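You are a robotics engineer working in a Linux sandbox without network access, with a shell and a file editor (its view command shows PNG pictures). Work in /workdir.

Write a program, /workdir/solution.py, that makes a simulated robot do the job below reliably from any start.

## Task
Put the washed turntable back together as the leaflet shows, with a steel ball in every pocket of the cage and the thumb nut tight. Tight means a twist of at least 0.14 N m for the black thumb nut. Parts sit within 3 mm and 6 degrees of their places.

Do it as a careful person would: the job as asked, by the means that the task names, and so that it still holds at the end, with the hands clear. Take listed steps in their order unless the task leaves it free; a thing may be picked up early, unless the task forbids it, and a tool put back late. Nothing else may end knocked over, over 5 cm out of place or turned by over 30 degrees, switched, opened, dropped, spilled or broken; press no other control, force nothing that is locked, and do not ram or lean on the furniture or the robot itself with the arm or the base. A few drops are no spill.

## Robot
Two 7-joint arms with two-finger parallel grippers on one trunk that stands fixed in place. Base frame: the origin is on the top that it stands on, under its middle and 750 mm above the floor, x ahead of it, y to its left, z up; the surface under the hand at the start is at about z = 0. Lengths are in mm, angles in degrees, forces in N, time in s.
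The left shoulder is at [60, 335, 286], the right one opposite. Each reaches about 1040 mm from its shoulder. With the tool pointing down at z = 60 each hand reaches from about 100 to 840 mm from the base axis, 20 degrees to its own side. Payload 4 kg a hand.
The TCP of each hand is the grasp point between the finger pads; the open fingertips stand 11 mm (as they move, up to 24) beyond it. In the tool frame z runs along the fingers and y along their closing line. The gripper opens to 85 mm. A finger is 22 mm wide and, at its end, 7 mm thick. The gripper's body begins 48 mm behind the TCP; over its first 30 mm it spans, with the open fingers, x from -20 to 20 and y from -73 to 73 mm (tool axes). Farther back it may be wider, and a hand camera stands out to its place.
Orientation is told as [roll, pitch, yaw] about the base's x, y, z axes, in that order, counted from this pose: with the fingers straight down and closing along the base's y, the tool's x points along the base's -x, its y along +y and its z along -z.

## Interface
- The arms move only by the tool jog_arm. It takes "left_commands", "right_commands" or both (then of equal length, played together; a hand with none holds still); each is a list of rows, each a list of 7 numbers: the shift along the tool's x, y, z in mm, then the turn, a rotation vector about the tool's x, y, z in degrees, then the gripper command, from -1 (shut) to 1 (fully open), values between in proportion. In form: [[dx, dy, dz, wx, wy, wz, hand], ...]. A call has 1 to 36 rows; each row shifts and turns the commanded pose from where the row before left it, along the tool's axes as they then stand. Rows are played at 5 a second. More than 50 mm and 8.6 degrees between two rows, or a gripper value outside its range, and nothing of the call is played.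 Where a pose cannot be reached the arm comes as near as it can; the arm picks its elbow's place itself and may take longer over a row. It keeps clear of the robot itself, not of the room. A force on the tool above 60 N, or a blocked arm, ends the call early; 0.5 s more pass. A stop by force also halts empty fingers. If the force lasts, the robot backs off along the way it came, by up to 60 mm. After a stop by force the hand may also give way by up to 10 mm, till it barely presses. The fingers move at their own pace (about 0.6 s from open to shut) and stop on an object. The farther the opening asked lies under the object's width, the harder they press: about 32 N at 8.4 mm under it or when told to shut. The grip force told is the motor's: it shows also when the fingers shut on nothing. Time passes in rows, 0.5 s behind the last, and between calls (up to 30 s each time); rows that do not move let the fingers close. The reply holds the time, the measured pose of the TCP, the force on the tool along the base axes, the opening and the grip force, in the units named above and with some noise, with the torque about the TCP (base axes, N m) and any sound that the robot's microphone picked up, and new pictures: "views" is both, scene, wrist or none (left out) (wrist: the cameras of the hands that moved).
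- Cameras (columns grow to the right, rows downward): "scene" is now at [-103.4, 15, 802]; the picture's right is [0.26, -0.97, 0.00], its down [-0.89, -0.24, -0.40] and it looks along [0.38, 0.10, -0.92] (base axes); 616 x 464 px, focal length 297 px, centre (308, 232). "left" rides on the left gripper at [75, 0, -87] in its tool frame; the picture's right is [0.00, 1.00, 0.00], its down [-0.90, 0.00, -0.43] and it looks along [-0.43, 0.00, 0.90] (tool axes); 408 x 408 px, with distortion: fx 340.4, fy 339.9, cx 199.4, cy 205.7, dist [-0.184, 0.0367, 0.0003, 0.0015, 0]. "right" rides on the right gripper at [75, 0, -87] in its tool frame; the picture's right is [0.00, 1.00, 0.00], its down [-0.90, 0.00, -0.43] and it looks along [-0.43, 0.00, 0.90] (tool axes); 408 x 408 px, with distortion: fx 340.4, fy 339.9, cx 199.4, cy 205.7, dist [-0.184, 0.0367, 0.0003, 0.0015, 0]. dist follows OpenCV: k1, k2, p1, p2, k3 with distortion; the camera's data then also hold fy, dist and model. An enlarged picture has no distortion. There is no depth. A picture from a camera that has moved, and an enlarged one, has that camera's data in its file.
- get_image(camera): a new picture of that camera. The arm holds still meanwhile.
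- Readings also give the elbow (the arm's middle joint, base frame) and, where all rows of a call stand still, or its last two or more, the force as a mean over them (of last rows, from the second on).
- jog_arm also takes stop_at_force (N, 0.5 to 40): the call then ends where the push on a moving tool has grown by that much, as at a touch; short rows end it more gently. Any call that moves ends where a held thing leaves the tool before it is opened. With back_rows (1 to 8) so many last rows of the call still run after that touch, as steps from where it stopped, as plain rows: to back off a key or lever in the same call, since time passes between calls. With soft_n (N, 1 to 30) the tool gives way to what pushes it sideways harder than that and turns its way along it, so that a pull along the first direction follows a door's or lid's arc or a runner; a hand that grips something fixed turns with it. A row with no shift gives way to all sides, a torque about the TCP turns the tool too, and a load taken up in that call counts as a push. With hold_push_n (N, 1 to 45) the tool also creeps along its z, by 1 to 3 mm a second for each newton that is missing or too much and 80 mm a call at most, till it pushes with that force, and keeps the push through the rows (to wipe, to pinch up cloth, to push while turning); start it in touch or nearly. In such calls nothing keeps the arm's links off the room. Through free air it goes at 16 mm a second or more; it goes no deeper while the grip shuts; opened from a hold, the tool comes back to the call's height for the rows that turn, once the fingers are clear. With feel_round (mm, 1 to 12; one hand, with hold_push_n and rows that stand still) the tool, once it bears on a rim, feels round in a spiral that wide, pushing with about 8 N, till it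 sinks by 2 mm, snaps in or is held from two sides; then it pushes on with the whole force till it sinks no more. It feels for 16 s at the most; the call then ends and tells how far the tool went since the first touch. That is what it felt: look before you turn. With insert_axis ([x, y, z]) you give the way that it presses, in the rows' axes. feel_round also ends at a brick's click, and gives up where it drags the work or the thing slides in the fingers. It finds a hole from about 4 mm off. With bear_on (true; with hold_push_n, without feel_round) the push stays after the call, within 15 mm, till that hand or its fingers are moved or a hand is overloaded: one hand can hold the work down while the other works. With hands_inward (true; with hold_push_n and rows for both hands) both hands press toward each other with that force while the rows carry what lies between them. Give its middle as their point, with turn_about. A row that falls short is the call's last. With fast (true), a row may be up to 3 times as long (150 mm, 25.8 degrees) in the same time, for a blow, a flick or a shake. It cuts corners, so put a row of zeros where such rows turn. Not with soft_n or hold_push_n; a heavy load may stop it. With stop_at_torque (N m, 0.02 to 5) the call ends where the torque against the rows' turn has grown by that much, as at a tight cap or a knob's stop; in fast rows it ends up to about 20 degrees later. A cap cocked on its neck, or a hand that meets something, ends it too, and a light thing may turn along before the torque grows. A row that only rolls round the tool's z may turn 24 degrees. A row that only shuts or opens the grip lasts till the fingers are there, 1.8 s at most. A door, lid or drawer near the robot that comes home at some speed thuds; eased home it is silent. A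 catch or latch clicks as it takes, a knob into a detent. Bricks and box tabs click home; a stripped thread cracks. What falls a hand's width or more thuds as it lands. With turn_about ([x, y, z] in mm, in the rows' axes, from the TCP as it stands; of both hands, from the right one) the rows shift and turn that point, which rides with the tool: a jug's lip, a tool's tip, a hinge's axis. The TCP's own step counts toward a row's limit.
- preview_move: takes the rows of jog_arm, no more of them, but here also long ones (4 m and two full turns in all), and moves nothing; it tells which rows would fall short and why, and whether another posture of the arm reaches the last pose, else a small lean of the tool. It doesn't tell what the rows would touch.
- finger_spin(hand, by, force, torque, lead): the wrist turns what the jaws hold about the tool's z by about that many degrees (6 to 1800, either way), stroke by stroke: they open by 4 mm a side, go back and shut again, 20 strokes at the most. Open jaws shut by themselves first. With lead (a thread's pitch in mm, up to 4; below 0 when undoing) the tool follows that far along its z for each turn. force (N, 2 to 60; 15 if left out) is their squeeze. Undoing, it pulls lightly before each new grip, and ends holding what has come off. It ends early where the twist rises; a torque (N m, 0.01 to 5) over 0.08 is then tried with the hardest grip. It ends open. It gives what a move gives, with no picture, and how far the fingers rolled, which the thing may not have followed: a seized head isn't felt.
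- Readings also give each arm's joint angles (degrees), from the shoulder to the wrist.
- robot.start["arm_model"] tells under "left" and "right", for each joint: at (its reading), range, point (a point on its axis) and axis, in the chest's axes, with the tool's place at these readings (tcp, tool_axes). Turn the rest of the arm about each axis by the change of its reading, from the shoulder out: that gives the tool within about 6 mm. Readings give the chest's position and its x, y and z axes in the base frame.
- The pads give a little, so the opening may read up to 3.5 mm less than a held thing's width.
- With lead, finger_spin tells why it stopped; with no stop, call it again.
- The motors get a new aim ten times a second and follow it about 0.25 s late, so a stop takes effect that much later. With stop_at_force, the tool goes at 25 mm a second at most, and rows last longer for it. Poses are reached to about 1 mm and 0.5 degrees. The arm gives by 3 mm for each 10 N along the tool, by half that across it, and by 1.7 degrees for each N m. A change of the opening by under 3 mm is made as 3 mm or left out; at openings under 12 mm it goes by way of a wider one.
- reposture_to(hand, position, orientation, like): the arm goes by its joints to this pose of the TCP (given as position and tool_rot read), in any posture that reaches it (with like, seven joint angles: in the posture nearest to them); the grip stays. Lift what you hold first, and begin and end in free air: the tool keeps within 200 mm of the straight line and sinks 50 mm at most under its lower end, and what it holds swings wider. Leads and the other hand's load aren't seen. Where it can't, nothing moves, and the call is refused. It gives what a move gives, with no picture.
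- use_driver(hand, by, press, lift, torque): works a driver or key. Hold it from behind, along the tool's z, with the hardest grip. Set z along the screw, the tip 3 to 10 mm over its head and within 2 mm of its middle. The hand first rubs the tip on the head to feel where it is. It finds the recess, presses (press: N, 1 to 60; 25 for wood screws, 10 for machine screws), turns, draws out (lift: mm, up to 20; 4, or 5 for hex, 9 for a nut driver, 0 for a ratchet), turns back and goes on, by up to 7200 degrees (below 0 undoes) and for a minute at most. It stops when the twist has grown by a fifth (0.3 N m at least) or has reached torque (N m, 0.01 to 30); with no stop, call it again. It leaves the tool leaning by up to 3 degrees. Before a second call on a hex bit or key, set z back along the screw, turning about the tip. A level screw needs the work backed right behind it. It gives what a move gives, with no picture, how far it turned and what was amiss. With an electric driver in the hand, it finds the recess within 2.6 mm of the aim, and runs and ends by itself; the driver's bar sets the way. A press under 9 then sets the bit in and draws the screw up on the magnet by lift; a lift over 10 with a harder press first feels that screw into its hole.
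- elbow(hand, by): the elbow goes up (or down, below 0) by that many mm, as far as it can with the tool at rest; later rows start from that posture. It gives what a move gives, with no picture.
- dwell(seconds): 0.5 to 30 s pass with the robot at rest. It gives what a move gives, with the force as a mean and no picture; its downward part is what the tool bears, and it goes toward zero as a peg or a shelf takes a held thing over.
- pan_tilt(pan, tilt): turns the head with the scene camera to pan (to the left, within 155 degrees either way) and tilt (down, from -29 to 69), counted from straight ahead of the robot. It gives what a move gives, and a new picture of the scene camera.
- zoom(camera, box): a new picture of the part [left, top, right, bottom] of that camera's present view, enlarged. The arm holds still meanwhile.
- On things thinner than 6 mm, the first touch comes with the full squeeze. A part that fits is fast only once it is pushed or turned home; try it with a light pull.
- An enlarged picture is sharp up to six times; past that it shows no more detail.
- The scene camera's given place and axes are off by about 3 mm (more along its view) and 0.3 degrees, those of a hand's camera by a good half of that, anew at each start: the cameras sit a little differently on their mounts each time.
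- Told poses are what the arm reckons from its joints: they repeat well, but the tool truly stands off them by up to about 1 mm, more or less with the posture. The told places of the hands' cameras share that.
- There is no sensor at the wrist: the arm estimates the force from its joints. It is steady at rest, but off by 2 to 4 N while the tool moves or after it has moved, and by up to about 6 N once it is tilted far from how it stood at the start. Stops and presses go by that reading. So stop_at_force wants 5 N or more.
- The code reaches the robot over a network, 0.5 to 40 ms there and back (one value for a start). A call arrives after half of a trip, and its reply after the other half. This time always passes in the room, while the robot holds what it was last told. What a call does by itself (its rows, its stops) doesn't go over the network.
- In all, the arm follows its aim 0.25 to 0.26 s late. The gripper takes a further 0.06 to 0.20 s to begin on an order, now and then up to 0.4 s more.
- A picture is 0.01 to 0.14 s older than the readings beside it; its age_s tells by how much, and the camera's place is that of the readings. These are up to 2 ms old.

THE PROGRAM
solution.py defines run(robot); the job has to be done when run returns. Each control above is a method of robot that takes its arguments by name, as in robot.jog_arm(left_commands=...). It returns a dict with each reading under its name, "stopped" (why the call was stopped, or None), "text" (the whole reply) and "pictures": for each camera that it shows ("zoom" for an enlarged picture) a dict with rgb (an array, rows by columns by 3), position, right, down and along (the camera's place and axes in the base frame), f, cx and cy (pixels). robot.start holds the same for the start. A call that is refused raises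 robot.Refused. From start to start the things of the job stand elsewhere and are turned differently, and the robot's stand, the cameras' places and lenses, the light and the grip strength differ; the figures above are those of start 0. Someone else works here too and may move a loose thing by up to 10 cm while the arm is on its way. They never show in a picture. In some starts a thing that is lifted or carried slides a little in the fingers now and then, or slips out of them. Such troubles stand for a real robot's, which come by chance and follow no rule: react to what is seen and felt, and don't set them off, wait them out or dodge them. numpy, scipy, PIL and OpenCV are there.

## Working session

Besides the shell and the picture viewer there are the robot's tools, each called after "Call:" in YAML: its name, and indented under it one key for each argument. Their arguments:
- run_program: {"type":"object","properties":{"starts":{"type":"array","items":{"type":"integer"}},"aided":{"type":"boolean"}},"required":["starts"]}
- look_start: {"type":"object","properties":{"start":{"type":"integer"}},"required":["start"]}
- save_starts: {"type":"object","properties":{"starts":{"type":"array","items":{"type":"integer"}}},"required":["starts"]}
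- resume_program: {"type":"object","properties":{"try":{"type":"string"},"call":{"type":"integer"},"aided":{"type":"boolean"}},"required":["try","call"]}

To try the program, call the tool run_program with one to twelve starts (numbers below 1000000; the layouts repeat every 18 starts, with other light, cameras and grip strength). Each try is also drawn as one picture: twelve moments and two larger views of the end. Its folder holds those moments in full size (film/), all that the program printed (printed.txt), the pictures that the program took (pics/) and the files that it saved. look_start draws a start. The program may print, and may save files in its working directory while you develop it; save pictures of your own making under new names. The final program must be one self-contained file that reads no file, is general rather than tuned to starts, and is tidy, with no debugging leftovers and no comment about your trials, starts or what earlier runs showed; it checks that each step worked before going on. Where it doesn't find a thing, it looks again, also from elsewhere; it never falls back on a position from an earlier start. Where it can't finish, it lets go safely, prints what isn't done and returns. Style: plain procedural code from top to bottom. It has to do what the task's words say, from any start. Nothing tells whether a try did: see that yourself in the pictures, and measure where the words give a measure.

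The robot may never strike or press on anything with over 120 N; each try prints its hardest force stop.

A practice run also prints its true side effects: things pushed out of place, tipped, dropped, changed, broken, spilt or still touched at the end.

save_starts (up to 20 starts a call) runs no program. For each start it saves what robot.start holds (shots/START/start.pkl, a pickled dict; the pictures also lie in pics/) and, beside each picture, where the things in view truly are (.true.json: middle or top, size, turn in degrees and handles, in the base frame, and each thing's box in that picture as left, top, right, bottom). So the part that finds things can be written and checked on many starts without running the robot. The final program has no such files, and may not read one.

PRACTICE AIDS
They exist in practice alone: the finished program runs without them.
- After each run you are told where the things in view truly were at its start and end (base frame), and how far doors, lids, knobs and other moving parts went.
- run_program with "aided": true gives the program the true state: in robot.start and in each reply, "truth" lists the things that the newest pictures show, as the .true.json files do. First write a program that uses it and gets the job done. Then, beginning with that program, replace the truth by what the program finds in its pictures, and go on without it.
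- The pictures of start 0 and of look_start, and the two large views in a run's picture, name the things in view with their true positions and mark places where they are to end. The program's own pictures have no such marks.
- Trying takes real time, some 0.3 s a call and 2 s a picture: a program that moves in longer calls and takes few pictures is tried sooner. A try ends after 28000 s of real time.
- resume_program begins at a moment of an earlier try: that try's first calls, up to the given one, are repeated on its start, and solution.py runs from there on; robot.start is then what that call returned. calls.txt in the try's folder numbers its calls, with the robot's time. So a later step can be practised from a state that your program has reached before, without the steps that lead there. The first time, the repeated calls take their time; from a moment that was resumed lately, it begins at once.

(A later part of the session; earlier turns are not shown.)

```bash
cd /workdir && cat dev/p3.py dev/p4.py
```

```text
# ---------------------------------------------------------------- finding things in a picture

LEAST_CERTAINTY = {"foot": 0.62, "plate": 0.65, "hub": 0.65, "cage": 0.65, "nut": 0.65, "collar": 0.66, "ball": 0.48}


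def top_view(picture, height):
    """The picture redrawn on a level plane at 1 mm a pixel: log colours, where it is valid, its corner."""
    low, high = TABLE_AREA
    if "tool" in picture:
        low, high = np.maximum(low, picture["tool"][:2, 3] - 260), np.minimum(high, picture["tool"][:2, 3] + 260)
    x, y = np.meshgrid(np.arange(low[0], high[0]), np.arange(low[1], high[1]))
    pixels = project(picture, np.stack([x, y, np.full_like(x, height)], -1))
    valid = in_picture(picture, pixels, 1) & (sample(gripper_mask(picture), pixels) == 0)
    return log_colours(sample(picture["rgb"], pixels)), valid, low


def ring_kernel(inner, outer):
    steps = np.arange(-int(outer), int(outer) + 1)
    distance = np.hypot(*np.meshgrid(steps, steps))
    return ((distance >= inner) & (distance <= outer)).astype(np.uint8)


def ring_mean(image, inner, outer):
    kernel = ring_kernel(inner, outer).astype(np.float32)
    return cv2.filter2D(image, -1, kernel / kernel.sum())


def circle_evidence(field, radius):
    """At each pixel, how well the edges around it follow a circle of this radius (1 at best)."""
    steps = np.arange(-int(radius) - 3, int(radius) + 4)
    offset = steps[None] + 1j * steps[:, None]
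    weight = np.exp(-(np.abs(offset) - radius) ** 2)
    kernel = (weight / weight.sum() * np.exp(2j * np.angle(offset))).astype(np.complex64)
    field = field.astype(np.complex64)
    return cv2.filter2D(field.real, -1, kernel.real) + cv2.filter2D(field.imag, -1, kernel.imag)


def likeness(kind, image, valid):
    """At each pixel of a top view, how much it looks like the middle of this part's top edge."""
    radius = BALL_RADIUS if kind == "ball" else RIMS[kind][0][0]
    field = edge_field(image, 0.7 + radius / 35, 0.04) * valid
    outline = circle_evidence(field, radius)
    red, blue = image[..., 0], image[..., 2]
    if kind == "ball":
        pale = image.min(2)
        around = (ring_mean(pale, 11, 16) + cv2.dilate(ring_mean(pale, 0, 3), ring_kernel(13, 14))) / 2
        shine = cv2.dilate(cv2.GaussianBlur(pale, (0, 0), 1), ring_kernel(0, 4)) - around
        grey = ring_mean(blue - red, 0, 4) > -0.4
        return grey * (np.clip(ring_mean(pale, 0, 5) - around, 0, 0.35) + np.clip(shine, 0, 0.7) / 2) \
            * (0.6 + outline)
    if kind == "collar":
        lighter = ring_mean(red, 7.5, 11) - ring_mean(red, 15, 19)
        yellow = ring_mean(red - blue, 7.5, 11) - np.maximum(ring_mean(red - blue, 15, 19), 0.3)
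        brass = (lighter > -0.5) & ((yellow > 0.1) | (lighter - ring_mean(red, 0, 4) + ring_mean(red, 15, 19) > 0.3))
        return brass * (outline + circle_evidence(field, 6.8)) / 2
    if kind == "nut":
        dull = (ring_mean(red, 6, 12) - ring_mean(red, 18, 22) < 0.4) & (ring_mean(red - blue, 6, 12) < 0.5)
        return dull * (outline + circle_evidence(field, 4.3)) / 2
    blueness = ring_mean(blue - red, 0.7 * radius, 0.95 * radius)
    return outline * {"foot": blueness > 0.15, "hub": blueness > 0.15, "cage": blueness < -0.35,
                      "plate": np.abs(blueness) < 0.4}[kind]


def behind_leaflet(points, eye, leaflet):
    """Which points lie in the leaflet's part of the view."""
    corners = apply(leaflet, np.array(OUTLINES["leaflet"], float))
    sides = np.cross(corners - eye, np.roll(corners, 1, 0) - eye)
    inside = (points - eye) @ sides.T
    return (inside > 0).all(1) | (inside < 0).all(1)


def find_parts(picture, kind, others, leaflet=None, near=None, count=1):
    """Up to `count` parts of a kind as (pose, certainty), the surest first; `others` are known parts."""
    height = BOARD_TOP / 2 + (BALL_RADIUS if kind == "ball" else RIMS[kind][0][1])
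    image, valid, corner = top_view(picture, height)
    score = likeness(kind, image, valid) * valid
    rows, columns = np.nonzero((score == maximum_filter(score, 13)) & (score > 0.25))
    order = np.argsort(-score[rows, columns])
    rows, columns = rows[order], columns[order]
    points = np.c_[columns + corner[0], rows + corner[1], np.full(len(rows), height)]
    free = np.ones(len(points), bool)
    for other, frame in others:
        free &= np.linalg.norm(points[:, :2] - frame[:2, 3], axis=1) > SOLIDS[other][0][0] + 2
        free &= ~behind_part(points, picture["position"], other, frame)
    if leaflet is not None:
        free &= ~behind_leaflet(points, picture["position"], leaflet)
    if near is not None:
        free &= np.linalg.norm(points[:, :2] - near[0][:2], axis=1) < near[1]
    found = []
    for point, like in list(zip(points[free], score[rows, columns][free]))[:count + 3]:
        piece = crop(picture, point, radius_of(kind) + 18)
        frame, support = fit_lying([piece], kind, point, 4, others)
        found.append((frame, (support + like) / 2))
    return sorted([f for f in found if f[1] > LEAST_CERTAINTY[kind]], key=lambda f: -f[1])[:count]


def find_outline(picture, kind, around):
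    """The pose of the board or the leaflet and its edge support, searched for around a point on the table."""
    pictures = [resized(picture, 0.5)]
    guesses = [pose(around * [1, 1, 0], turn(yaw * UP)) for yaw in np.arange(-9, 10, 1.5)]
    spread = (30, 30, 5 if kind == "board" else 0.01, 0.01, 0.01, 5)
    return fit_part(pictures, kind, [fit_part(pictures, kind, guesses, 150, spread)[0]], 6, spread)


def yellowness(picture, frame, radii):
    """How yellow a picture is on circles around a pose's origin, by radius and angle."""
    rings = np.array(radii)[:, None, None] * [heading(angle) for angle in range(0, 360, 10)]
    colours = log_colours(sample(picture["rgb"], project(picture, apply(frame, rings))))
    return colours[..., 0] - colours[..., 2]


def pocket_filled(picture, pocket):
    """Whether a ball sits in a pocket: its edge mirrors the yellow cage all round, and its middle is grey."""
    middle = pocket + BALL_RADIUS * UP
    facing = pose(middle, swing(UP, unit(picture["position"] - middle)))
    edge = yellowness(picture, facing, [5, 5.6, 6.2, 6.8, 7.4]).max(0)
    return np.percentile(edge, 20) - np.median(yellowness(picture, facing, [1, 2, 3])) > 0.1


# ---------------------------------------------------------------- moving the arms

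SIDE = {"left": 1, "right": -1}
FINGERS_DOWN = np.diag([-1.0, 1.0, -1.0])
PARKING = {"left": ((300, 600, 380), 60), "right": ((330, -380, 380), -45)}
USUAL_JOINTS = [-20, 25, -55, 90, 20, 80, 145]
TO_WRIST = 308  # from the TCP back to the joint that bends the hand

job = SimpleNamespace()


class Setback(Exception):
    """A step did not work out; another attempt may."""


class Unfinished(Exception):
    """The job cannot be done."""


def command(control, **arguments):
    reply = getattr(job.robot, control)(**arguments)
    job.readings.update(reply)
    return reply


def other_hand(hand):
    return "left" if hand == "right" else "right"


def finger_gap(hand):
    return job.readings[hand + "_finger_gap"]


def tool_pose(hand):
    axes = Rotation.from_euler("xyz", job.readings[hand + "_tool_rot"], degrees=True).as_matrix()
    return pose(job.readings[hand + "_position"], axes @ FINGERS_DOWN)


def tool_axes(yaw, lean=(0, 0, 0)):
    return turn(lean) @ turn(yaw * UP) @ FINGERS_DOWN


def level_axes(yaw, slope=0):
    """The tool on its side with one finger over the other, pointing to the left at yaw 0."""
    return turn(yaw * UP) @ turn([90 - slope, 0, 0]) @ FINGERS_DOWN


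def lean_and_yaw(hand, frame):
    """A tool's lean as a rotation vector, then its yaw, counted within the turn that this wrist has."""
    lean = swing(-UP, frame[:3, 2])
    yaw, middle = turn_of(lean.T @ frame[:3, :3] @ FINGERS_DOWN)[2], 110 * SIDE[hand]
    return np.r_[turn_of(lean), (yaw - middle + 180) % 360 - 180 + middle]


def poses_along(hand, waypoints, step, degrees=8):
    """The tool's poses on straight lines through the waypoints, in steps no longer than those given."""
    poses = waypoints[:1]
    for a, b in zip(waypoints, waypoints[1:]):
        start, end = (np.r_[frame[:3, 3], lean_and_yaw(hand, frame)] for frame in (a, b))
        change = end - start
        count = max(1, np.linalg.norm(change[:3]) / step, (np.linalg.norm(change[3:6]) + abs(change[6])) / degrees)
        for between in np.linspace(start, end, int(np.ceil(count)) + 1)[1:]:
            poses.append(pose(between[:3], tool_axes(between[6], between[3:6])))
    return poses


def rows_of(hand, poses):
    steps = [np.linalg.inv(a) @ b for a, b in zip(poses, poses[1:])]
    return [np.r_[s[:3, 3], turn_of(s[:3, :3]), job.opening[hand] / 42.5 - 1].tolist() for s in steps]


def play(hand, rows, **options):
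    """Play rows of any number; tells why they were stopped, or None."""
    for first in range(0, len(rows), 36):
        reply = command("jog_arm", **{hand + "_commands": rows[first:first + 36]}, **options)
        if reply["stopped"]:
            return reply["stopped"]
    return None


def distance_to(hand, target):
    return float(np.linalg.norm(tool_pose(hand)[:3, 3] - target[:3, 3]))


def move(hand, *waypoints, step=30):
    """Move through free air."""
    stopped = play(hand, rows_of(hand, poses_along(hand, [tool_pose(hand), *waypoints], step)))
    if stopped:
        raise Setback(f"the {hand} arm was stopped: {stopped}")
    if distance_to(hand, waypoints[-1]) > 12:
        raise Setback(f"the {hand} arm fell short of its aim")


def settle(hand, target):
    """Move to a pose close by, as exactly as the arm can."""
    for _ in range(4):
        astray = np.linalg.norm(turn_of(tool_pose(hand)[:3, :3] @ target[:3, :3].T))
        if distance_to(hand, target) < 0.6 and astray < 0.5:
            return
        move(hand, target, step=12)


def feel_to(hand, target, force=7, step=3):
    """Move gently until the target or a touch; tells how much of the way is left."""
    way = unit(target[:3, 3] - tool_pose(hand)[:3, 3])
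    play(hand, rows_of(hand, poses_along(hand, [tool_pose(hand), target], step, 2)), stop_at_force=force)
    return float((target[:3, 3] - tool_pose(hand)[:3, 3]) @ way)


def set_fingers(hand, opening):
    job.opening[hand] = float(np.clip(opening, 0, 85))
    play(hand, rows_of(hand, [np.eye(4)] * 3))


def drawn_back(tool, distance):
    return shifted(tool, -distance * tool[:3, 2])


def level_back(tool, distance):
    return shifted(tool, -distance * unit(tool[:3, 2] * [1, 1, 0]))


def known_parts():
    """Every part whose place is known, except the one in hand, as (kind, pose)."""
    foot = [] if job.foot is None else [("foot", job.foot)]
    return foot + [(kind, job.foot @ frame) for kind, frame in job.fitted] + job.loose


def rise_to_pass(hand, tool):
    """How far a pose has to be raised to pass over all things. Loads are kept low, so that they can't fall far."""
    probes = [(drawn_back(tool, back)[:3, 3], 75, 80) for back in (70, 160, 250, 330)]  # place, radius, headroom
    if job.held and job.held.hand == hand:
        probes.append(((tool @ job.held.frame)[:3, 3], max(radius_of(job.held.kind), 20) + 10, 14))
        rise = 0
    else:
        probes.append((tool[:3, 3], 90, 55))
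        rise = max(0, 130 - tool[2, 3])
    for place, radius, headroom in probes:
        rise = max(rise, BOARD_TOP + 4 + headroom - place[2])
        for kind, frame in known_parts():
            for r, _, top in SOLIDS[kind]:
                away = np.linalg.norm(place[:2] - frame[:2, 3]) - r - radius
                rise = max(rise, frame[2, 3] + top + headroom - max(away, 0) - place[2])
    if job.leaflet is not None:
        x, y, z = apply(np.linalg.inv(job.leaflet) @ tool, gripper_points(job.opening[hand])).T
        rise = max(rise, np.max((np.minimum(1.74 * x + 15, 280) - z) * (np.abs(y) < 220)))
    return rise


def in_reach(hand, waypoints):
    poses = poses_along(hand, [tool_pose(hand), *waypoints], 100, 30)
    poses = [poses[i] for i in np.unique(np.linspace(0, len(poses) - 1, 30).round().astype(int))]
    reply = job.robot.preview_move(**{hand + "_commands": rows_of(hand, poses)})
    return "fall short" not in reply["text"]


def route_to(hand, target, *beyond):
    """Waypoints over everything in between to a target, if the arm reaches it and those beyond it."""
    start = tool_pose(hand)
    middle = pose([390, 60 * SIDE[hand], (start[2, 3] + target[2, 3]) / 2], start[:3, :3])
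    for corners in ([start, target], [start, middle, target]):
        route = [shifted(tool, rise_to_pass(hand, tool) * UP) for tool in poses_along(hand, corners, 29)] + [target]
        if in_reach(hand, route + list(beyond)):
            return route
    return None


def repose(hand, target):
    """Swing the arm by its joints into its usual posture, at a pose high over the table."""
    move(hand, shifted(tool_pose(hand), max(0, 300 - tool_pose(hand)[2, 3]) * UP))
    angles = Rotation.from_matrix(target[:3, :3] @ FINGERS_DOWN).as_euler("xyz", degrees=True)
    command("reposture_to", hand=hand, position=target[:3, 3].tolist(), orientation=angles.tolist(),
            like=USUAL_JOINTS)


def travel(hand, target):
    route = route_to(hand, target)
    if route is None:
        raise Setback(f"the {hand} hand finds no way to its aim")
    move(hand, *route)


def park(hand):
    """Take a hand out of the head's view and out of the other hand's way, its arm in the usual posture."""
    position, yaw = PARKING[hand]
    target = pose(position, tool_axes(yaw))
    if distance_to(hand, target) > 15:
        route = route_to(hand, target) if job.readings[hand + "_joint angles"][1] > 0 else None
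        if route:
            move(hand, *route, step=45)
        else:
            repose(hand, target)


# ---------------------------------------------------------------- looking

def moved_camera(picture, change):
    axes = {axis: change[:3, :3] @ picture[axis] for axis in ("right", "down", "along")}
    return dict(picture, position=apply(change, picture["position"]), **axes)


def corrected(picture, error):
    """A hand's picture with its camera where it truly sits; `error` is counted in the tool's axes."""
    return moved_camera(picture, picture["tool"] @ nudged(np.eye(4), error) @ np.linalg.inv(picture["tool"]))


def hand_picture(hand, point, radius):
    """An enlarged picture from a hand's camera of `radius` mm around a point."""
    lens = moved_camera(job.lens[hand], tool_pose(hand))
    size = np.array(lens["rgb"].shape[1::-1])
    reach = np.clip(radius * pixels_per_mm(lens, point), size / 12, size / 2)
    middle = np.clip(project(lens, point), reach, size - reach)
    box = np.r_[middle - reach, middle + reach].astype(int).tolist()
    picture = command("zoom", camera=hand, box=box)["pictures"]["zoom"]
    return corrected(dict(picture, tool=tool_pose(hand), gap=finger_gap(hand)), job.camera_error[hand])


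def head_picture():
    """The table from the head's camera, four times enlarged by piecing zoomed pictures together."""
    whole = command("pan_tilt", pan=10, tilt=62)["pictures"]["scene"]
    size = np.array(whole["rgb"].shape[1::-1])
    tile = size // 4
    corners = project(whole, [(x, y, 0) for x in TABLE_AREA[:, 0] for y in TABLE_AREA[:, 1]])
    low, high = np.maximum(corners.min(0), 0), np.minimum(corners.max(0), size)
    counts = np.ceil((high - low - 12) / (tile - 12)).astype(int)
    large = resized(whole, 4)
    for left, top in product(*(np.linspace(low[i], high[i] - tile[i], counts[i]).astype(int) for i in (0, 1))):
        box = np.r_[left, top, left + tile[0], top + tile[1]].tolist()
        piece = command("zoom", camera="scene", box=box)["pictures"]["zoom"]["rgb"]
        coarse = large["rgb"][4 * top:4 * top + size[1], 4 * left:4 * left + size[0]]
        coarse[:] = np.clip(piece * np.median((coarse + 1.0) / (piece + 1.0), axis=(0, 1)), 0, 255)
    return moved_camera(large, pose(job.head_error))


def still_loose(kind):
    """How many parts of a kind are neither fitted nor in hand."""
    taken = [k for k, _ in job.fitted] + ([job.held.kind] if job.held else [])
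    return (6 if kind == "ball" else 1) - taken.count(kind)


def off_board(points):
    """How far points lie beside the board; below zero over it."""
    return (np.abs(apply(np.linalg.inv(job.board), points)[..., :2]) - OUTLINES["board"][2][:2]).max(-1)


def at_rest(kind, frame, eye):
    """A flat part slid along the line of sight to the nearest place where board or table can bear it."""
    if tilt_of(frame) > 1:
        return frame
    sight = top_of(kind, frame) - eye
    places = [shifted(frame, sight * (level - frame[2, 3]) / sight[2]) for level in (0, BOARD_TOP)]
    borne = [p for p in places if (off_board(p[:3, 3]) < 0.6 * radius_of(kind)) == (p[2, 3] > 1)]
    return min(borne or places, key=lambda place: abs(place[2, 3] - frame[2, 3]))


def survey():
    """Find the foot and all loose parts anew, and the first time the board and the leaflet as well."""
    for hand in SIDE:
        park(hand)
    picture = head_picture()
    if job.board is None:
        board, support = find_outline(picture, "board", np.r_[TABLE_AREA.mean(0), 0])
        if support < 0.4:
            raise Setback("the board is not in sight")
        job.head_error = -board[2, 3] * UP
        picture, job.board = moved_camera(picture, pose(job.head_error)), shifted(board, job.head_error)
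        job.leaflet = find_outline(picture, "leaflet", apply(job.board, [200, 0, 0]))[0]
    for frame, _ in find_parts(picture, "foot", []):
        frame = at_rest("foot", pose(frame[:3, 3]), picture["position"])
        if job.foot is None or apart(frame, job.foot) > 5:
            job.foot = frame
    if job.foot is None:
        job.foot = pose(search("foot")[:3, 3])
    job.loose = []
    for kind in ("plate", "hub", "cage", "nut", "collar", "ball"):
        if still_loose(kind):
            mistaken = [frame for k, frame in job.mistaken if k == kind]
            found = find_parts(picture, kind, known_parts(), job.leaflet, count=still_loose(kind) + len(mistaken))
            found = [at_rest(kind, frame, picture["position"]) for frame, _ in found]
            found = [frame for frame in found if all(apart(frame, wrong) > 5 for wrong in mistaken)]
            job.loose += [(kind, frame) for frame in found[:still_loose(kind)]]


def search(kind):
    """Look for a part that the head does not see, with the hands' cameras all over the table."""
    for y, x in product(range(-340, 600, 170), (460, 290, 120)):
        spot = np.array([x, y, BOARD_TOP])
        try:
            hand = hover(spot, 20, 170, SIDE)
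        except Setback:
            continue
        picture = hand_picture(hand, spot, 300)
        for frame, _ in find_parts(picture, kind, known_parts(), job.leaflet, near=(spot, 130)):
            return at_rest(kind, frame, picture["position"])
    raise Unfinished(f"no {kind} can be found")


def camera_error_from(views):
    """A hand camera's error, and the foot's place, that make views of the foot from all sides agree."""
    level = job.foot[2, 3]
    seen = [visible_edges(dict(picture, mask=gripper_mask(picture)), "foot", frame, []) for picture, frame in views]

    def misfit(unknown):
        edges = model_edges("foot", pose([*unknown[6:], level]), None)[:, 0]
        across = [((project(corrected(picture, unknown[:6]), edges) - pixels) * normals).sum(1)[shown]
                  for (picture, _), (pixels, normals, shown) in zip(views, seen)]
        return np.concatenate(across + [unknown[:6] / [2, 2, 2, 0.2, 0.2, 0.2]])

    best = least_squares(misfit, np.r_[np.zeros(6), views[0][1][:2, 3]])
    if np.percentile(np.abs(best.fun), 90) > 2.5:
        raise Setback("the views of the foot disagree")
    return best.x[:6], pose([*best.x[6:], level])


def calibrate(hand):
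    """Find how a hand's camera sits on its mount by looking at the foot from four sides."""
    park(other_hand(hand))
    job.camera_error[hand], views = np.zeros(6), []
    for yaw, height, aside in ((225, 150, -25), (150, 210, 30), (75, 150, 25), (0, 190, -25)):
        axes = tool_axes(yaw * SIDE[hand])
        travel(hand, pose(job.foot[:3, 3] + axes @ [15, aside, -height], axes))
        picture = hand_picture(hand, job.foot[:3, 3] + 15 * UP, 100)
        frame, support = fit_part([picture], "foot", [job.foot], 16, (20, 20, 20, 5, 5, 0.01))
        if support < 0.7:
            raise Setback("the foot is not where it was")
        views.append((picture, frame))
    job.camera_error[hand], job.foot = camera_error_from(views)


def calibrate_cameras():
    """Calibrate both hands' cameras, then shift all that the head has seen so that it agrees with them."""
    seen = job.foot
    for hand in SIDE:
        calibrate(hand)
    shift = (job.foot - seen)[:3, 3] * [1, 1, 0]
    job.head_error = job.head_error + shift
    job.board, job.leaflet = shifted(job.board, shift), shifted(job.leaflet, shift)
    job.loose = [(kind, shifted(frame, shift)) for kind, frame in job.loose]


# ---------------------------------------------------------------- choosing a grasp

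# Where a part is gripped: its width there, the height of that place, and how far the fingertips pass it.
GRIPS = {"cage": (22, 10.5, 3.2), "ball": (16, 8, 6), "hub": (44, 15, 6), "collar": (23.8, 4, 2.5),
         "nut": (28.4, 7, 4.5), "plate": (10, 49, 26)}
FINGER_ROOM = 13


def clearance(points, parts):
    """Roughly how far points stay from table, board, leaflet, robot and parts; sure heights count more."""
    rooms = [8 * points[:, 2], np.maximum(off_board(points) + 1, 8 * (points[:, 2] - BOARD_TOP))]
    x, y, z = apply(np.linalg.inv(job.leaflet), points).T
    rooms.append(np.max([0.5 * z - 0.87 * x, np.abs(y) - 212, z - 270], 0))
    rooms += [np.linalg.norm(points[:, :2] - column, axis=1) - 60 for column in ((0, 0), (60, 335), (60, -335))]
    for kind, frame in parts:
        x, y, z = apply(np.linalg.inv(frame), points).T
        rooms += [np.max([np.hypot(x, y) - r, bottom - z, 2 * (z - top)], 0) for r, bottom, top in SOLIDS[kind]]
    return float(np.min(rooms))


def strain(hand, tool):
    """How awkward a pose is for an arm: by its stretch, its wrist's turn and how far it reaches across."""
    stretch = np.linalg.norm(drawn_back(tool, TO_WRIST)[:3, 3] - [60, 335 * SIDE[hand], 286])
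    if not 255 < stretch < 725:
        return np.inf
    yaw = lean_and_yaw(hand, tool)[3] * SIDE[hand]
    across = max(0, -tool[1, 3] * SIDE[hand] - 80)
    return max(0, abs(stretch - 470) - 170) / 6 + abs(yaw - 40) / 45 + max(0, -15 - yaw) / 5 + across / 25


def grasps_of(kind, frame):
    """Ways to grip a part across its axis, as (cost, tool pose)."""
    width, height, depth = GRIPS[kind]
    middle, upright = apply(frame, height * UP), swing(UP, frame[:3, 2])
    offsets = (0, -5, 5) if kind == "ball" else (0,)
    for yaw, lean, offset in product(range(0, 360, 15), (0, -12, 12, -24, 24, -36, 36), offsets):
        axes = upright @ tool_axes(yaw) @ turn([0, lean, 0])
        corner = 11 * np.sin(np.radians(abs(lean)))
        for shallower in {corner} if kind in ("cage", "hub") else {0, corner / 2, corner, 2.5}:
            if shallower < depth + 0.5:
                tool = pose(middle + axes @ [offset, 0, depth - shallower - finger_reach(width)], axes)
                yield abs(lean) / 3 + tilt_of(tool) / 4 + abs(offset) + 3 * shallower, tool


def times_failed(hand, tool):
    """How often much the same choice was part of an attempt that failed."""
    return sum(hand == h and apart(tool, t) < 40 and np.abs(tool - t)[:3, :3].max() < 0.4 for h, t in job.failed)


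def choose(options, gaps, parts, run_up=lambda tool: tool):
    """Of (cost, hand, tool pose) options, the cheapest with room to spare that is in reach after its run-up."""
    points = np.concatenate([gripper_points(gap) for gap in gaps])
    queue = [(cost + strain(hand, tool), i, False) for i, (cost, hand, tool) in enumerate(options)]
    heapq.heapify(queue)
    previews = 0
    while queue and queue[0][0] < np.inf and previews < 40:
        cost, i, weighed = heapq.heappop(queue)
        _, hand, tool = options[i]
        if not weighed:
            room = clearance(apply(tool, points), parts)
            if room > 0:
                heapq.heappush(queue, (cost + max(0, 12 - room) ** 2 / 4 + 2 * times_failed(hand, tool), i, True))
            continue
        previews += 1
        park(other_hand(hand))
        if route_to(hand, run_up(tool), tool):
            job.chosen.append((hand, tool))
            return hand, tool
    raise Setback("no hand can get there")


def turning_cost(hand, tool):
    return np.linalg.norm(lean_and_yaw(hand, tool) - lean_and_yaw(hand, tool_pose(hand))) / 10


def hover(point, beyond, height, hands, yaws=range(0, 360, 30)):
    """Take one of the hands `height` over a point and `beyond` past it as its camera looks; tells which."""
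    tools = [pose(point + tool_axes(yaw) @ [-beyond, 0, -height], tool_axes(yaw)) for yaw in yaws]
    options = [(turning_cost(hand, tool) / 2 + distance_to(hand, tool) / 100, hand, tool) for hand in hands for tool in tools]
    hand, target = choose(options, [85], [])
    job.opening[hand] = 85.0
    travel(hand, target)
    return hand


def choose_grasp(kind, frame, present=None):
    """A hand and its pose for gripping a part; a hand that is present rather stays and keeps its turn."""
    def extra(hand, tool):
        return turning_cost(hand, tool) if hand == present else 30 if present else 3 * (hand == "left")

    options = [(cost + extra(hand, tool), hand, tool) for cost, tool in grasps_of(kind, frame) for hand in SIDE]
    near = [part for part in known_parts() if apart(part[1], frame) < 260]
    return choose(options, (GRIPS[kind][0], GRIPS[kind][0] + FINGER_ROOM), near, lambda tool: drawn_back(tool, 45))
```

```bash
cd /workdir && cat dev/p5.py
```

```text
# ---------------------------------------------------------------- picking a part up

def locate(kind):
    """The pose of a loose part of this kind, which from now on no longer counts as an obstacle."""
    if kind not in dict(job.loose):
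        survey()
    for i, (listed, frame) in enumerate(job.loose):
        if listed == kind:
            return job.loose.pop(i)[1]
    return search(kind)


def look_closely(hand, grasp, kind, expected):
    """Measure a loose part from two places, the second one close over a first idea of the grasp."""
    places = enumerate(((60, 110), (-60, 110), (0, 110), (0, 70)))
    options = [(3 * i, hand, shifted(grasp, aside * grasp[:3, 1] + rise * UP)) for i, (aside, rise) in places]
    job.opening[hand] = 85.0
    travel(hand, choose(options, [85], known_parts())[1])
    first = hand_picture(hand, top_of(kind, expected), radius_of(kind) + 35)
    found = find_parts(first, kind, known_parts(), near=(expected[:3, 3], 30))
    if not found:
        job.mistaken.append((kind, expected))
        raise Setback(f"the {kind} is not where it was")
    frame = at_rest(kind, found[0][0], first["position"])
    job.opening[hand] = GRIPS[kind][0] + FINGER_ROOM
    travel(hand, drawn_back(shifted(grasp, (frame - expected)[:3, 3] * [1, 1, 0]), 30 + radius_of(kind)))
    second = hand_picture(hand, top_of(kind, frame), radius_of(kind) + 12)
    frame, support = fit_lying([first, second], kind, top_of(kind, frame), 4, known_parts())
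    if support < 0.55:
        raise Setback(f"the {kind} is not where it was")
    return at_rest(kind, frame, second["position"])


def held_part():
    return job.held.kind, tool_pose(job.held.hand) @ job.held.frame


def let_go():
    """Open the fingers a little and draw them clear of the part."""
    hand, kind, job.held = job.held.hand, job.held.kind, None
    set_fingers(hand, max(finger_gap(hand), GRIPS[kind][0]) + (16 if kind == "plate" else 7))
    tool = tool_pose(hand)
    move(hand, level_back(tool, 60) if kind == "plate" else shifted(tool, 25 * UP), step=8)


def check_grip():
    """Make sure that the part is still between the fingers."""
    kind = job.held.kind
    if not -4.5 < finger_gap(job.held.hand) - GRIPS[kind][0] < 2.5:
        let_go()
        raise Setback(f"the {kind} is not in the fingers")


def measure_in_hand():
    """See how the part sits in the fingers now; it may have slid or swung since it was gripped."""
    check_grip()
    kind, expected = held_part()
    picture = hand_picture(job.held.hand, top_of(kind, expected), radius_of(kind) + 12)
    tilt, spin = (0.01 if kind == "ball" else 4), (20 if kind == "cage" else 0.01)
    frame, support = fit_part([picture], kind, [expected], 4, (2, 2, 2, tilt, tilt, spin))
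    if support < 0.7:
        tool, pivot = picture["tool"], apply(job.held.frame, GRIPS[kind][1] * UP)
        guesses = [tool @ pose(pivot + slid * UP, turn([0, swung, 0])) @ pose(-pivot) @ job.held.frame
                   for slid in (0, 3, 6) for swung in ([0] if kind == "ball" else range(-30, 31, 10))]
        again = fit_part([picture], kind, guesses, 7, (2, 2, 2, tilt, tilt, spin))
        frame, support = max((frame, support), again, key=lambda fit: fit[1])
    if support > 0.45:
        job.held.frame = np.linalg.inv(picture["tool"]) @ frame


def pick(kind):
    """Take up a loose part of this kind and lift it a little; tells with which hand."""
    frame, width = locate(kind), GRIPS[kind][0]
    hand, grasp = choose_grasp(kind, pose([*frame[:2, 3], max(frame[2, 3], BOARD_TOP)]))
    for _ in SIDE:  # seen closely, the part may turn out to suit the other hand
        frame = look_closely(hand, grasp, kind, frame)
        present, (hand, grasp) = hand, choose_grasp(kind, frame, hand)
        if hand == present:
            break
    job.opening[hand] = width + FINGER_ROOM
    if turning_cost(hand, grasp) > 2 or distance_to(hand, grasp) > 110:
        travel(hand, drawn_back(grasp, 40))
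    settle(hand, drawn_back(grasp, 22))
    if feel_to(hand, grasp) > 2.5:
        move(hand, drawn_back(grasp, 45))
        raise Setback(f"the fingers met something on their way to the {kind}")
    set_fingers(hand, width - 9)
    in_hand = np.linalg.inv(tool_pose(hand)) @ frame
    in_hand[1, 3] -= apply(in_hand, GRIPS[kind][1] * UP)[1]
    job.held = SimpleNamespace(hand=hand, kind=kind, frame=in_hand, taken_at=tool_pose(hand))
    check_grip()
    move(hand, shifted(tool_pose(hand), 18 * UP), step=6)
    measure_in_hand()
    return hand


def put_back():
    """Set the held part down where it was taken or, if the arm cannot get there, straight below."""
    check_grip()
    hand, place = job.held.hand, job.held.taken_at
    route = route_to(hand, shifted(place, (45 if job.held.kind == "plate" else 20) * UP), place)
    if route:
        move(hand, *route)
    feel_to(hand, place if route else shifted(tool_pose(hand), -held_part()[1][2, 3] * UP))
    let_go()


# ---------------------------------------------------------------- checking what is on the foot

ORDER = ["cage"] + 6 * ["ball"] + ["hub", "collar", "nut", "plate"]
# The height of each part's underside over the foot's once it is in its place.
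SEATS = {"cage": 26, "ball": 26, "hub": 42, "collar": 66, "nut": 74.6, "plate": 48}
THREAD_START, THREAD_PITCH = 82.2, 1.25
LEAST_TWIST = 0.17  # N m, with a margin for the reading's noise


def on_spindle(height):
    return job.foot[:3, 3] + height * UP


def in_the_way(of):
    """The parts that may hide something of another one."""
    return [part for part in known_parts() + ([held_part()] if job.held else []) if part[0] != of]


def fit_foot(hand):
    """The foot's pose near its known place and the edge support, seen past whatever a hand holds."""
    picture = hand_picture(hand, on_spindle(15), 100)
    return fit_part([picture], "foot", [job.foot], 6, (6, 6, 0.3, 0.1, 0.1, 0.01), in_the_way("foot"))


def measure_foot(hand):
    frame, support = fit_foot(hand)
    if support < 0.5:
        raise Setback("the foot is not where it was")
    job.foot = pose([*frame[:2, 3], job.foot[2, 3]])


def pockets():
    return apply(job.foot @ job.fitted[0][1], [POCKET_CIRCLE * heading(60 * i) for i in range(6)])


def measure_cage(hand):
    """Measure how the cage lies on the foot; gives the picture, or None if it does not lie there."""
    picture = hand_picture(hand, on_spindle(SEATS["cage"] + 6), 55)
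    guesses = [pose(on_spindle(SEATS["cage"]), turn(spin * UP)) for spin in range(0, 60, 6)]
    frame, support = fit_part([picture], "cage", guesses, 2, (1, 1, 2, 1, 1, 20), in_the_way("cage"))
    yellow = np.percentile(yellowness(picture, shifted(frame, 6 * UP), [18, 21, 43]), 75) > 0.5
    if support < 0.6 or not yellow or np.linalg.norm(frame[:3, 3] - on_spindle(SEATS["cage"])) > 3:
        return None
    job.fitted[:1] = [("cage", pose([*(frame - job.foot)[:2, 3], SEATS["cage"]], turn(turn_of(frame[:3, :3]) * UP)))]
    return picture


def height_on_spindle(hand, kind):
    """The height over the foot's underside at which a part is seen in its place on the spindle, or None."""
    lowest, highest = SEATS[kind] - 2.8, (THREAD_START if kind == "nut" else SEATS[kind]) + 2.8
    picture = hand_picture(hand, on_spindle(SEATS[kind] + RIMS[kind][0][1]), radius_of(kind) + 14)
    guesses = [pose(on_spindle(height)) for height in np.arange(SEATS[kind], highest, 2)]
    frame, support = fit_part([picture], kind, guesses, 0, (0.5, 0.5, 3, 1, 1, 0.01), in_the_way(kind))
    height = frame[2, 3] - job.foot[2, 3]
    seated = support > 0.6 and apart(frame, job.foot) < 2.5 and tilt_of(frame) < 4 and lowest < height < highest
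    return height if seated else None


def watch_from_above():
    """Take the left hand high over the foot, where its camera sees the whole of the plate."""
    if not job.held:
        park("right")
    for yaw in (210, 180, 240, 150, 0, 30):
        route = route_to("left", pose(on_spindle(300) + 95 * tool_axes(yaw)[:, 0], tool_axes(yaw)))
        if route:
            job.opening["left"] = 85.0
            return move("left", *route)
    raise Setback("the left hand cannot get over the foot")


def inspect(hands):
    """Look at the foot and note whether the part that is due is in its place."""
    kind = ORDER[len(job.fitted)]
    if kind == "plate":
        hand = "left"
        if apart(tool_pose(hand), job.foot) > 120:
            watch_from_above()
    else:
        hand = hover(on_spindle(0), *((45, 165) if kind in ("cage", "ball") else (0, 150)), hands)
        measure_foot(hand)
    if kind in ("cage", "ball"):
        picture = measure_cage(hand)
        if picture:
            job.fitted[1:] = [("ball", pose(p - job.foot[:3, 3])) for p in pockets() if pocket_filled(picture, p)]
        elif kind == "ball":
            raise Setback("the cage is not seen on the foot")
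    else:
        height = height_on_spindle(hand, kind)
        if height is not None:
            job.fitted.append((kind, pose(height * UP)))


# ---------------------------------------------------------------- cage, balls, hub, collar and nut

def tool_for(point, axes):
    """The tool's pose, turned about as given, that stands the held part upright on a point."""
    axes = swing(axes @ job.held.frame[:3, 2], UP) @ axes
    return pose(point - axes @ job.held.frame[:3, 3], axes)


def press_home(hand, seat, slack):
    """Lower the held part to within `slack` of its seat; where it lands on a rim, feel round for the way in."""
    left = feel_to(hand, seat, force=8, step=2)
    if left > slack:
        check_grip()
        play(hand, rows_of(hand, [np.eye(4)] * 3), hold_push_n=8, feel_round=3,
             insert_axis=(-tool_pose(hand)[2, :3]).tolist())
        left = feel_to(hand, shifted(tool_pose(hand), (seat - tool_pose(hand))[2, 3] * UP), force=12, step=2)
    if left > slack:
        raise Setback(f"the {job.held.kind} does not go down to its seat")


def slide_on(kind):
    """Slide the held part down the spindle: the nut to where its thread starts, the others to their seats."""
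    hand, height = job.held.hand, THREAD_START if kind == "nut" else SEATS[kind]
    tools = [tool_for(on_spindle(SPINDLE_HEIGHT + 14), tool_axes(yaw)) for yaw in range(0, 360, 20)]
    over = choose([(turning_cost(hand, tool) / 5, hand, tool) for tool in tools], [GRIPS[kind][0]], [])[1]
    travel(hand, over)
    measure_in_hand()
    measure_foot(hand)
    settle(hand, tool_for(on_spindle(SPINDLE_HEIGHT + 4), over[:3, :3]))
    press_home(hand, tool_for(on_spindle(height - 0.5), over[:3, :3]), 3.5)
    let_go()


def tools_at(pocket):
    """The two poses that hold the ball in a pocket, the fingers along the ring of pockets and just over the cage."""
    outward = np.degrees(np.arctan2(*(pocket - job.foot[:3, 3])[1::-1]))
    tips = np.r_[job.held.frame[:2, 3], finger_reach(GRIPS["ball"][0])]
    return [pose(pocket + 7.5 * UP - tool_axes(yaw) @ tips, tool_axes(yaw)) for yaw in (outward, outward + 180)]


def drop_in_pocket():
    """Lower the held ball into an empty pocket."""
    hand, balls = job.held.hand, [frame[:3, 3] + job.foot[:3, 3] for _, frame in job.fitted[1:]]
    pocket = next(p for p in pockets() if all(np.linalg.norm(p - ball) > 14 for ball in balls))
    target = choose([(0, hand, tool) for tool in tools_at(pocket)], [GRIPS["ball"][0]], [],
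                    lambda tool: drawn_back(tool, 72))[1]
    travel(hand, drawn_back(target, 72))
    measure_in_hand()
    measure_foot(hand)
    if not measure_cage(hand):
        raise Setback("the cage is not seen on the foot")
    pocket = min(pockets(), key=lambda p: np.linalg.norm(p - pocket))
    target = min(tools_at(pocket), key=lambda tool: turning_cost(hand, tool))
    move(hand, drawn_back(target, 60), drawn_back(target, 18), step=12)
    settle(hand, drawn_back(target, 15))
    if feel_to(hand, target) > 3:
        raise Setback("the ball does not go down into the pocket")
    let_go()


def over_nut(hand):
    """Put the open fingers around the nut, the tool on the spindle's axis."""
    width, middle, depth = GRIPS["nut"]
    height = job.fitted[-1][1][2, 3]
    around = pose(on_spindle(height + middle - depth + finger_reach(width)), tool_axes(80 * SIDE[hand]))
    job.opening[hand] = width + FINGER_ROOM
    travel(hand, drawn_back(around, 30))
    measure_foot(hand)
    around[:2, 3] = job.foot[:2, 3]
    settle(hand, drawn_back(around, 16))
    if feel_to(hand, around) > 3:
        raise Setback("the fingers met something on their way to the nut")


def off_nut(hand):
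    set_fingers(hand, GRIPS["nut"][0] + FINGER_ROOM)
    move(hand, shifted(tool_pose(hand), 35 * UP), step=10)


def twist_of_roll(hand):
    """Roll the tool on by a few small steps in the tightening way; gives the mean twist of the later ones."""
    twists = []
    for _ in range(9):
        play(hand, rows_of(hand, [np.eye(4)] + [pose(axes=turn(2 * UP))] * 3))
        twists.append(job.readings[hand + "_ft_torque"][2])
    return float(np.mean(twists[3:]))


def run_nut_down(hand):
    """Spin the nut until it meets resistance, looking between spins how far down it has come."""
    for _ in range(6):
        over_nut(hand)
        stopped = command("finger_spin", hand=hand, by=1200, lead=THREAD_PITCH, torque=0.2, force=15)["stopped"]
        off_nut(hand)
        job.fitted.pop()
        inspect([hand])
        kind, frame = job.fitted[-1]
        if kind != "nut":
            raise Setback("the nut is not on the spindle")
        if stopped and "twist" in stopped:
            if frame[2, 3] < SEATS["nut"] + 2:
                return
            over_nut(hand)
            command("finger_spin", hand=hand, by=-270, lead=-THREAD_PITCH, force=30)
            off_nut(hand)
    raise Setback("the nut does not run down its thread")


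def tighten():
    """Run the nut down, then turn it on with the hardest grip and measure the twist against an idle roll."""
    hand = hover(on_spindle(0), 0, 150, SIDE)
    run_nut_down(hand)
    over_nut(hand)
    idle = twist_of_roll(hand)
    set_fingers(hand, 0)
    job.twist = twist_of_roll(hand) - idle
    off_nut(hand)
    if job.twist < LEAST_TWIST:
        raise Setback("the nut is not tight")


# ---------------------------------------------------------------- the plate

PINCH_OPENING = 40


def pinch_of(frame, axes):
    """The tool's pose that takes the plate by its rim, one finger over it and one under it."""
    _, height, depth = GRIPS["plate"]
    middle = frame[:3, 3] + height * UP - (radius_of("plate") - depth) * unit(axes[:, 2] * [1, 1, 0])
    return pose(middle - (finger_reach(PINCH_OPENING) - depth) * axes[:, 2], axes)


def arm_room(tool):
    """How far the arm behind a level tool stays from the nut, even if the forearm rises only gently over it."""
    wrist = drawn_back(tool, TO_WRIST)[:3, 3]
    forearm = unit((job.foot[:3, 3] - wrist) * [1, 1, 0]) + 0.58 * UP
    arm = np.r_[np.linspace(tool[:3, 3], wrist, 16), np.linspace(wrist, wrist + 200 * forearm, 12)]
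    return np.linalg.norm(arm - on_spindle(SPINDLE_HEIGHT), axis=1).min() - 65


def pick_plate():
    """Pinch the plate's rim with the right hand, sloping just enough to clear the board, and lift it level."""
    def lookout(tool):
        return shifted(level_back(tool, 60), 110 * UP)

    frame, options = locate("plate"), []
    for yaw, slope in product(range(-80, 46, 5), (16, 19, 22, 28)):
        tool = pinch_of(frame, level_axes(yaw, slope))
        room = min(arm_room(tool), arm_room(level_back(tool, 55)))
        if room > 12:
            options.append((2 * slope + abs(yaw + 25) / 5 + max(0, 30 - room), "right", tool))
    hand, grasp = choose(options, [PINCH_OPENING], known_parts(), lookout)
    job.opening[hand] = PINCH_OPENING
    travel(hand, lookout(grasp))
    picture = hand_picture(hand, top_of("plate", frame), 115)
    frame, support = fit_part([picture], "plate", [frame], 12, (10, 10, 1, 0.3, 0.3, 0.01), known_parts())
    if support < 0.6:
        raise Setback("the plate is not where it was")
    grasp = pinch_of(frame, grasp[:3, :3])
    if feel_to(hand, level_back(grasp, 55), step=5) > 4:
        raise Setback("the hand met something beside the plate")
    settle(hand, level_back(grasp, 45))
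    if feel_to(hand, grasp) > 8:
        move(hand, level_back(grasp, 55), step=8)
        raise Setback("the fingers met something on their way to the plate")
    set_fingers(hand, 0)
    if finger_gap(hand) < 6:
        set_fingers(hand, PINCH_OPENING)
        move(hand, level_back(grasp, 55), step=8)
        raise Setback("the plate is not in the fingers")
    level = pose(tool_pose(hand)[:3, 3], level_axes(lean_and_yaw(hand, grasp)[3]))
    in_hand = np.linalg.inv(level) @ pose([*frame[:2, 3], level[2, 3] - GRIPS["plate"][1]])
    job.held = SimpleNamespace(hand=hand, kind="plate", frame=in_hand, taken_at=grasp)
    level[2, 3] = drawn_back(grasp, TO_WRIST)[2, 3]
    move(hand, *poses_along(hand, [tool_pose(hand), level], 6, 2)[1:])
    check_grip()
    return hand


def put_plate_on():
    """Lower the plate's socket over the nut and the hub's boss, while the left hand's camera watches."""
    hand = job.held.hand
    tools = [tool_for(on_spindle(SEATS["plate"]), level_axes(yaw)) for yaw in range(-30, 46, 5)]
    options = [(abs(lean_and_yaw(hand, tool)[3] - 10) / 5, hand, tool) for tool in tools]
    axes = choose(options, [GRIPS["plate"][0]], [], lambda tool: shifted(tool, 54 * UP))[1][:3, :3]
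    travel(hand, tool_for(on_spindle(SPINDLE_HEIGHT + 14), axes))
    watch_from_above()
    for height in (SPINDLE_HEIGHT + 8, SPINDLE_HEIGHT + 4):
        check_grip()
        picture = hand_picture("left", top_of(*held_part()), 115)
        frame, support = fit_part([picture], "plate", [held_part()[1]], 20, (10, 10, 3, 3, 3, 0.01))
        if support < 0.5:
            raise Setback("the plate is not seen in the hand")
        job.held.frame = np.linalg.inv(tool_pose(hand)) @ frame
        settle(hand, tool_for(on_spindle(height), axes))
    if fit_foot("left")[1] < 0.5:
        raise Setback("the foot is not under the plate")
    press_home(hand, tool_for(on_spindle(SEATS["plate"] - 1), axes), 5)
    let_go()


# ---------------------------------------------------------------- the whole job

MOST_SETBACKS = 12


def begin(robot):
    job.robot, job.readings = robot, dict(robot.start)
    job.opening = {hand: 85.0 for hand in SIDE}
    job.lens = {hand: moved_camera(robot.start["pictures"][hand], np.linalg.inv(tool_pose(hand))) for hand in SIDE}
    job.camera_error, job.head_error = {hand: np.zeros(6) for hand in SIDE}, np.zeros(3)
    job.foot = job.board = job.leaflet = job.held = None
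    job.fitted, job.loose, job.mistaken, job.chosen, job.failed = [], [], [], [], []
    job.calibrated, job.unsure, job.twist = False, True, 0.0


def take_stock():
    """At the start and after a setback: empty the hands, then see what lies about and what is on the foot."""
    if job.held:
        put_back()
    survey()
    if job.calibrated:
        inspect(SIDE)
    else:
        calibrate_cameras()
    job.calibrated, job.unsure = True, False


def next_step():
    """Fit the part that is due and see that it is in its place; before the plate, tighten the nut."""
    count = len(job.fitted)
    kind = ORDER[count]
    if kind == "plate" and job.twist < LEAST_TWIST:
        return tighten()
    if kind == "plate":
        watch_from_above()
        measure_foot("left")
        hand = pick_plate()
        put_plate_on()
    elif kind == "ball":
        hand = pick(kind)
        drop_in_pocket()
    else:
        hand = pick(kind)
        slide_on(kind)
    inspect([hand])
    if len(job.fitted) <= count:
        raise Setback(f"the {kind} is not in its place")
    job.chosen, job.failed = [], []


def assemble():
    setbacks = 0
    while len(job.fitted) < len(ORDER):
        try:
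            if job.unsure:
                take_stock()
            else:
                next_step()
        except (Setback, job.robot.Refused) as reason:
            print("Setback:", reason)
            job.failed, job.chosen = job.failed + job.chosen, []
            setbacks, job.unsure = setbacks + 1, True
            if setbacks >= MOST_SETBACKS:
                raise Unfinished("too many attempts have failed") from reason


def stand_clear():
    """Set down what is still in hand and take both hands away."""
    for _ in range(3):
        try:
            if job.held:
                put_back()
            for hand in SIDE:
                park(hand)
            return
        except (Setback, job.robot.Refused) as reason:
            print("Setback:", reason)


def run(robot):
    begin(robot)
    try:
        assemble()
        print(f"The turntable is together; the nut took a twist of {job.twist:.2f} N m.")
    except Unfinished as reason:
        steps = [f"fit the {kind}" for kind in ORDER[len(job.fitted):]]
        if job.twist < LEAST_TWIST:
            steps.insert(-1, "tighten the nut")
        print(f"Stopped, as {reason}. Not done: {', '.join(steps)}.")
    stand_clear()
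```

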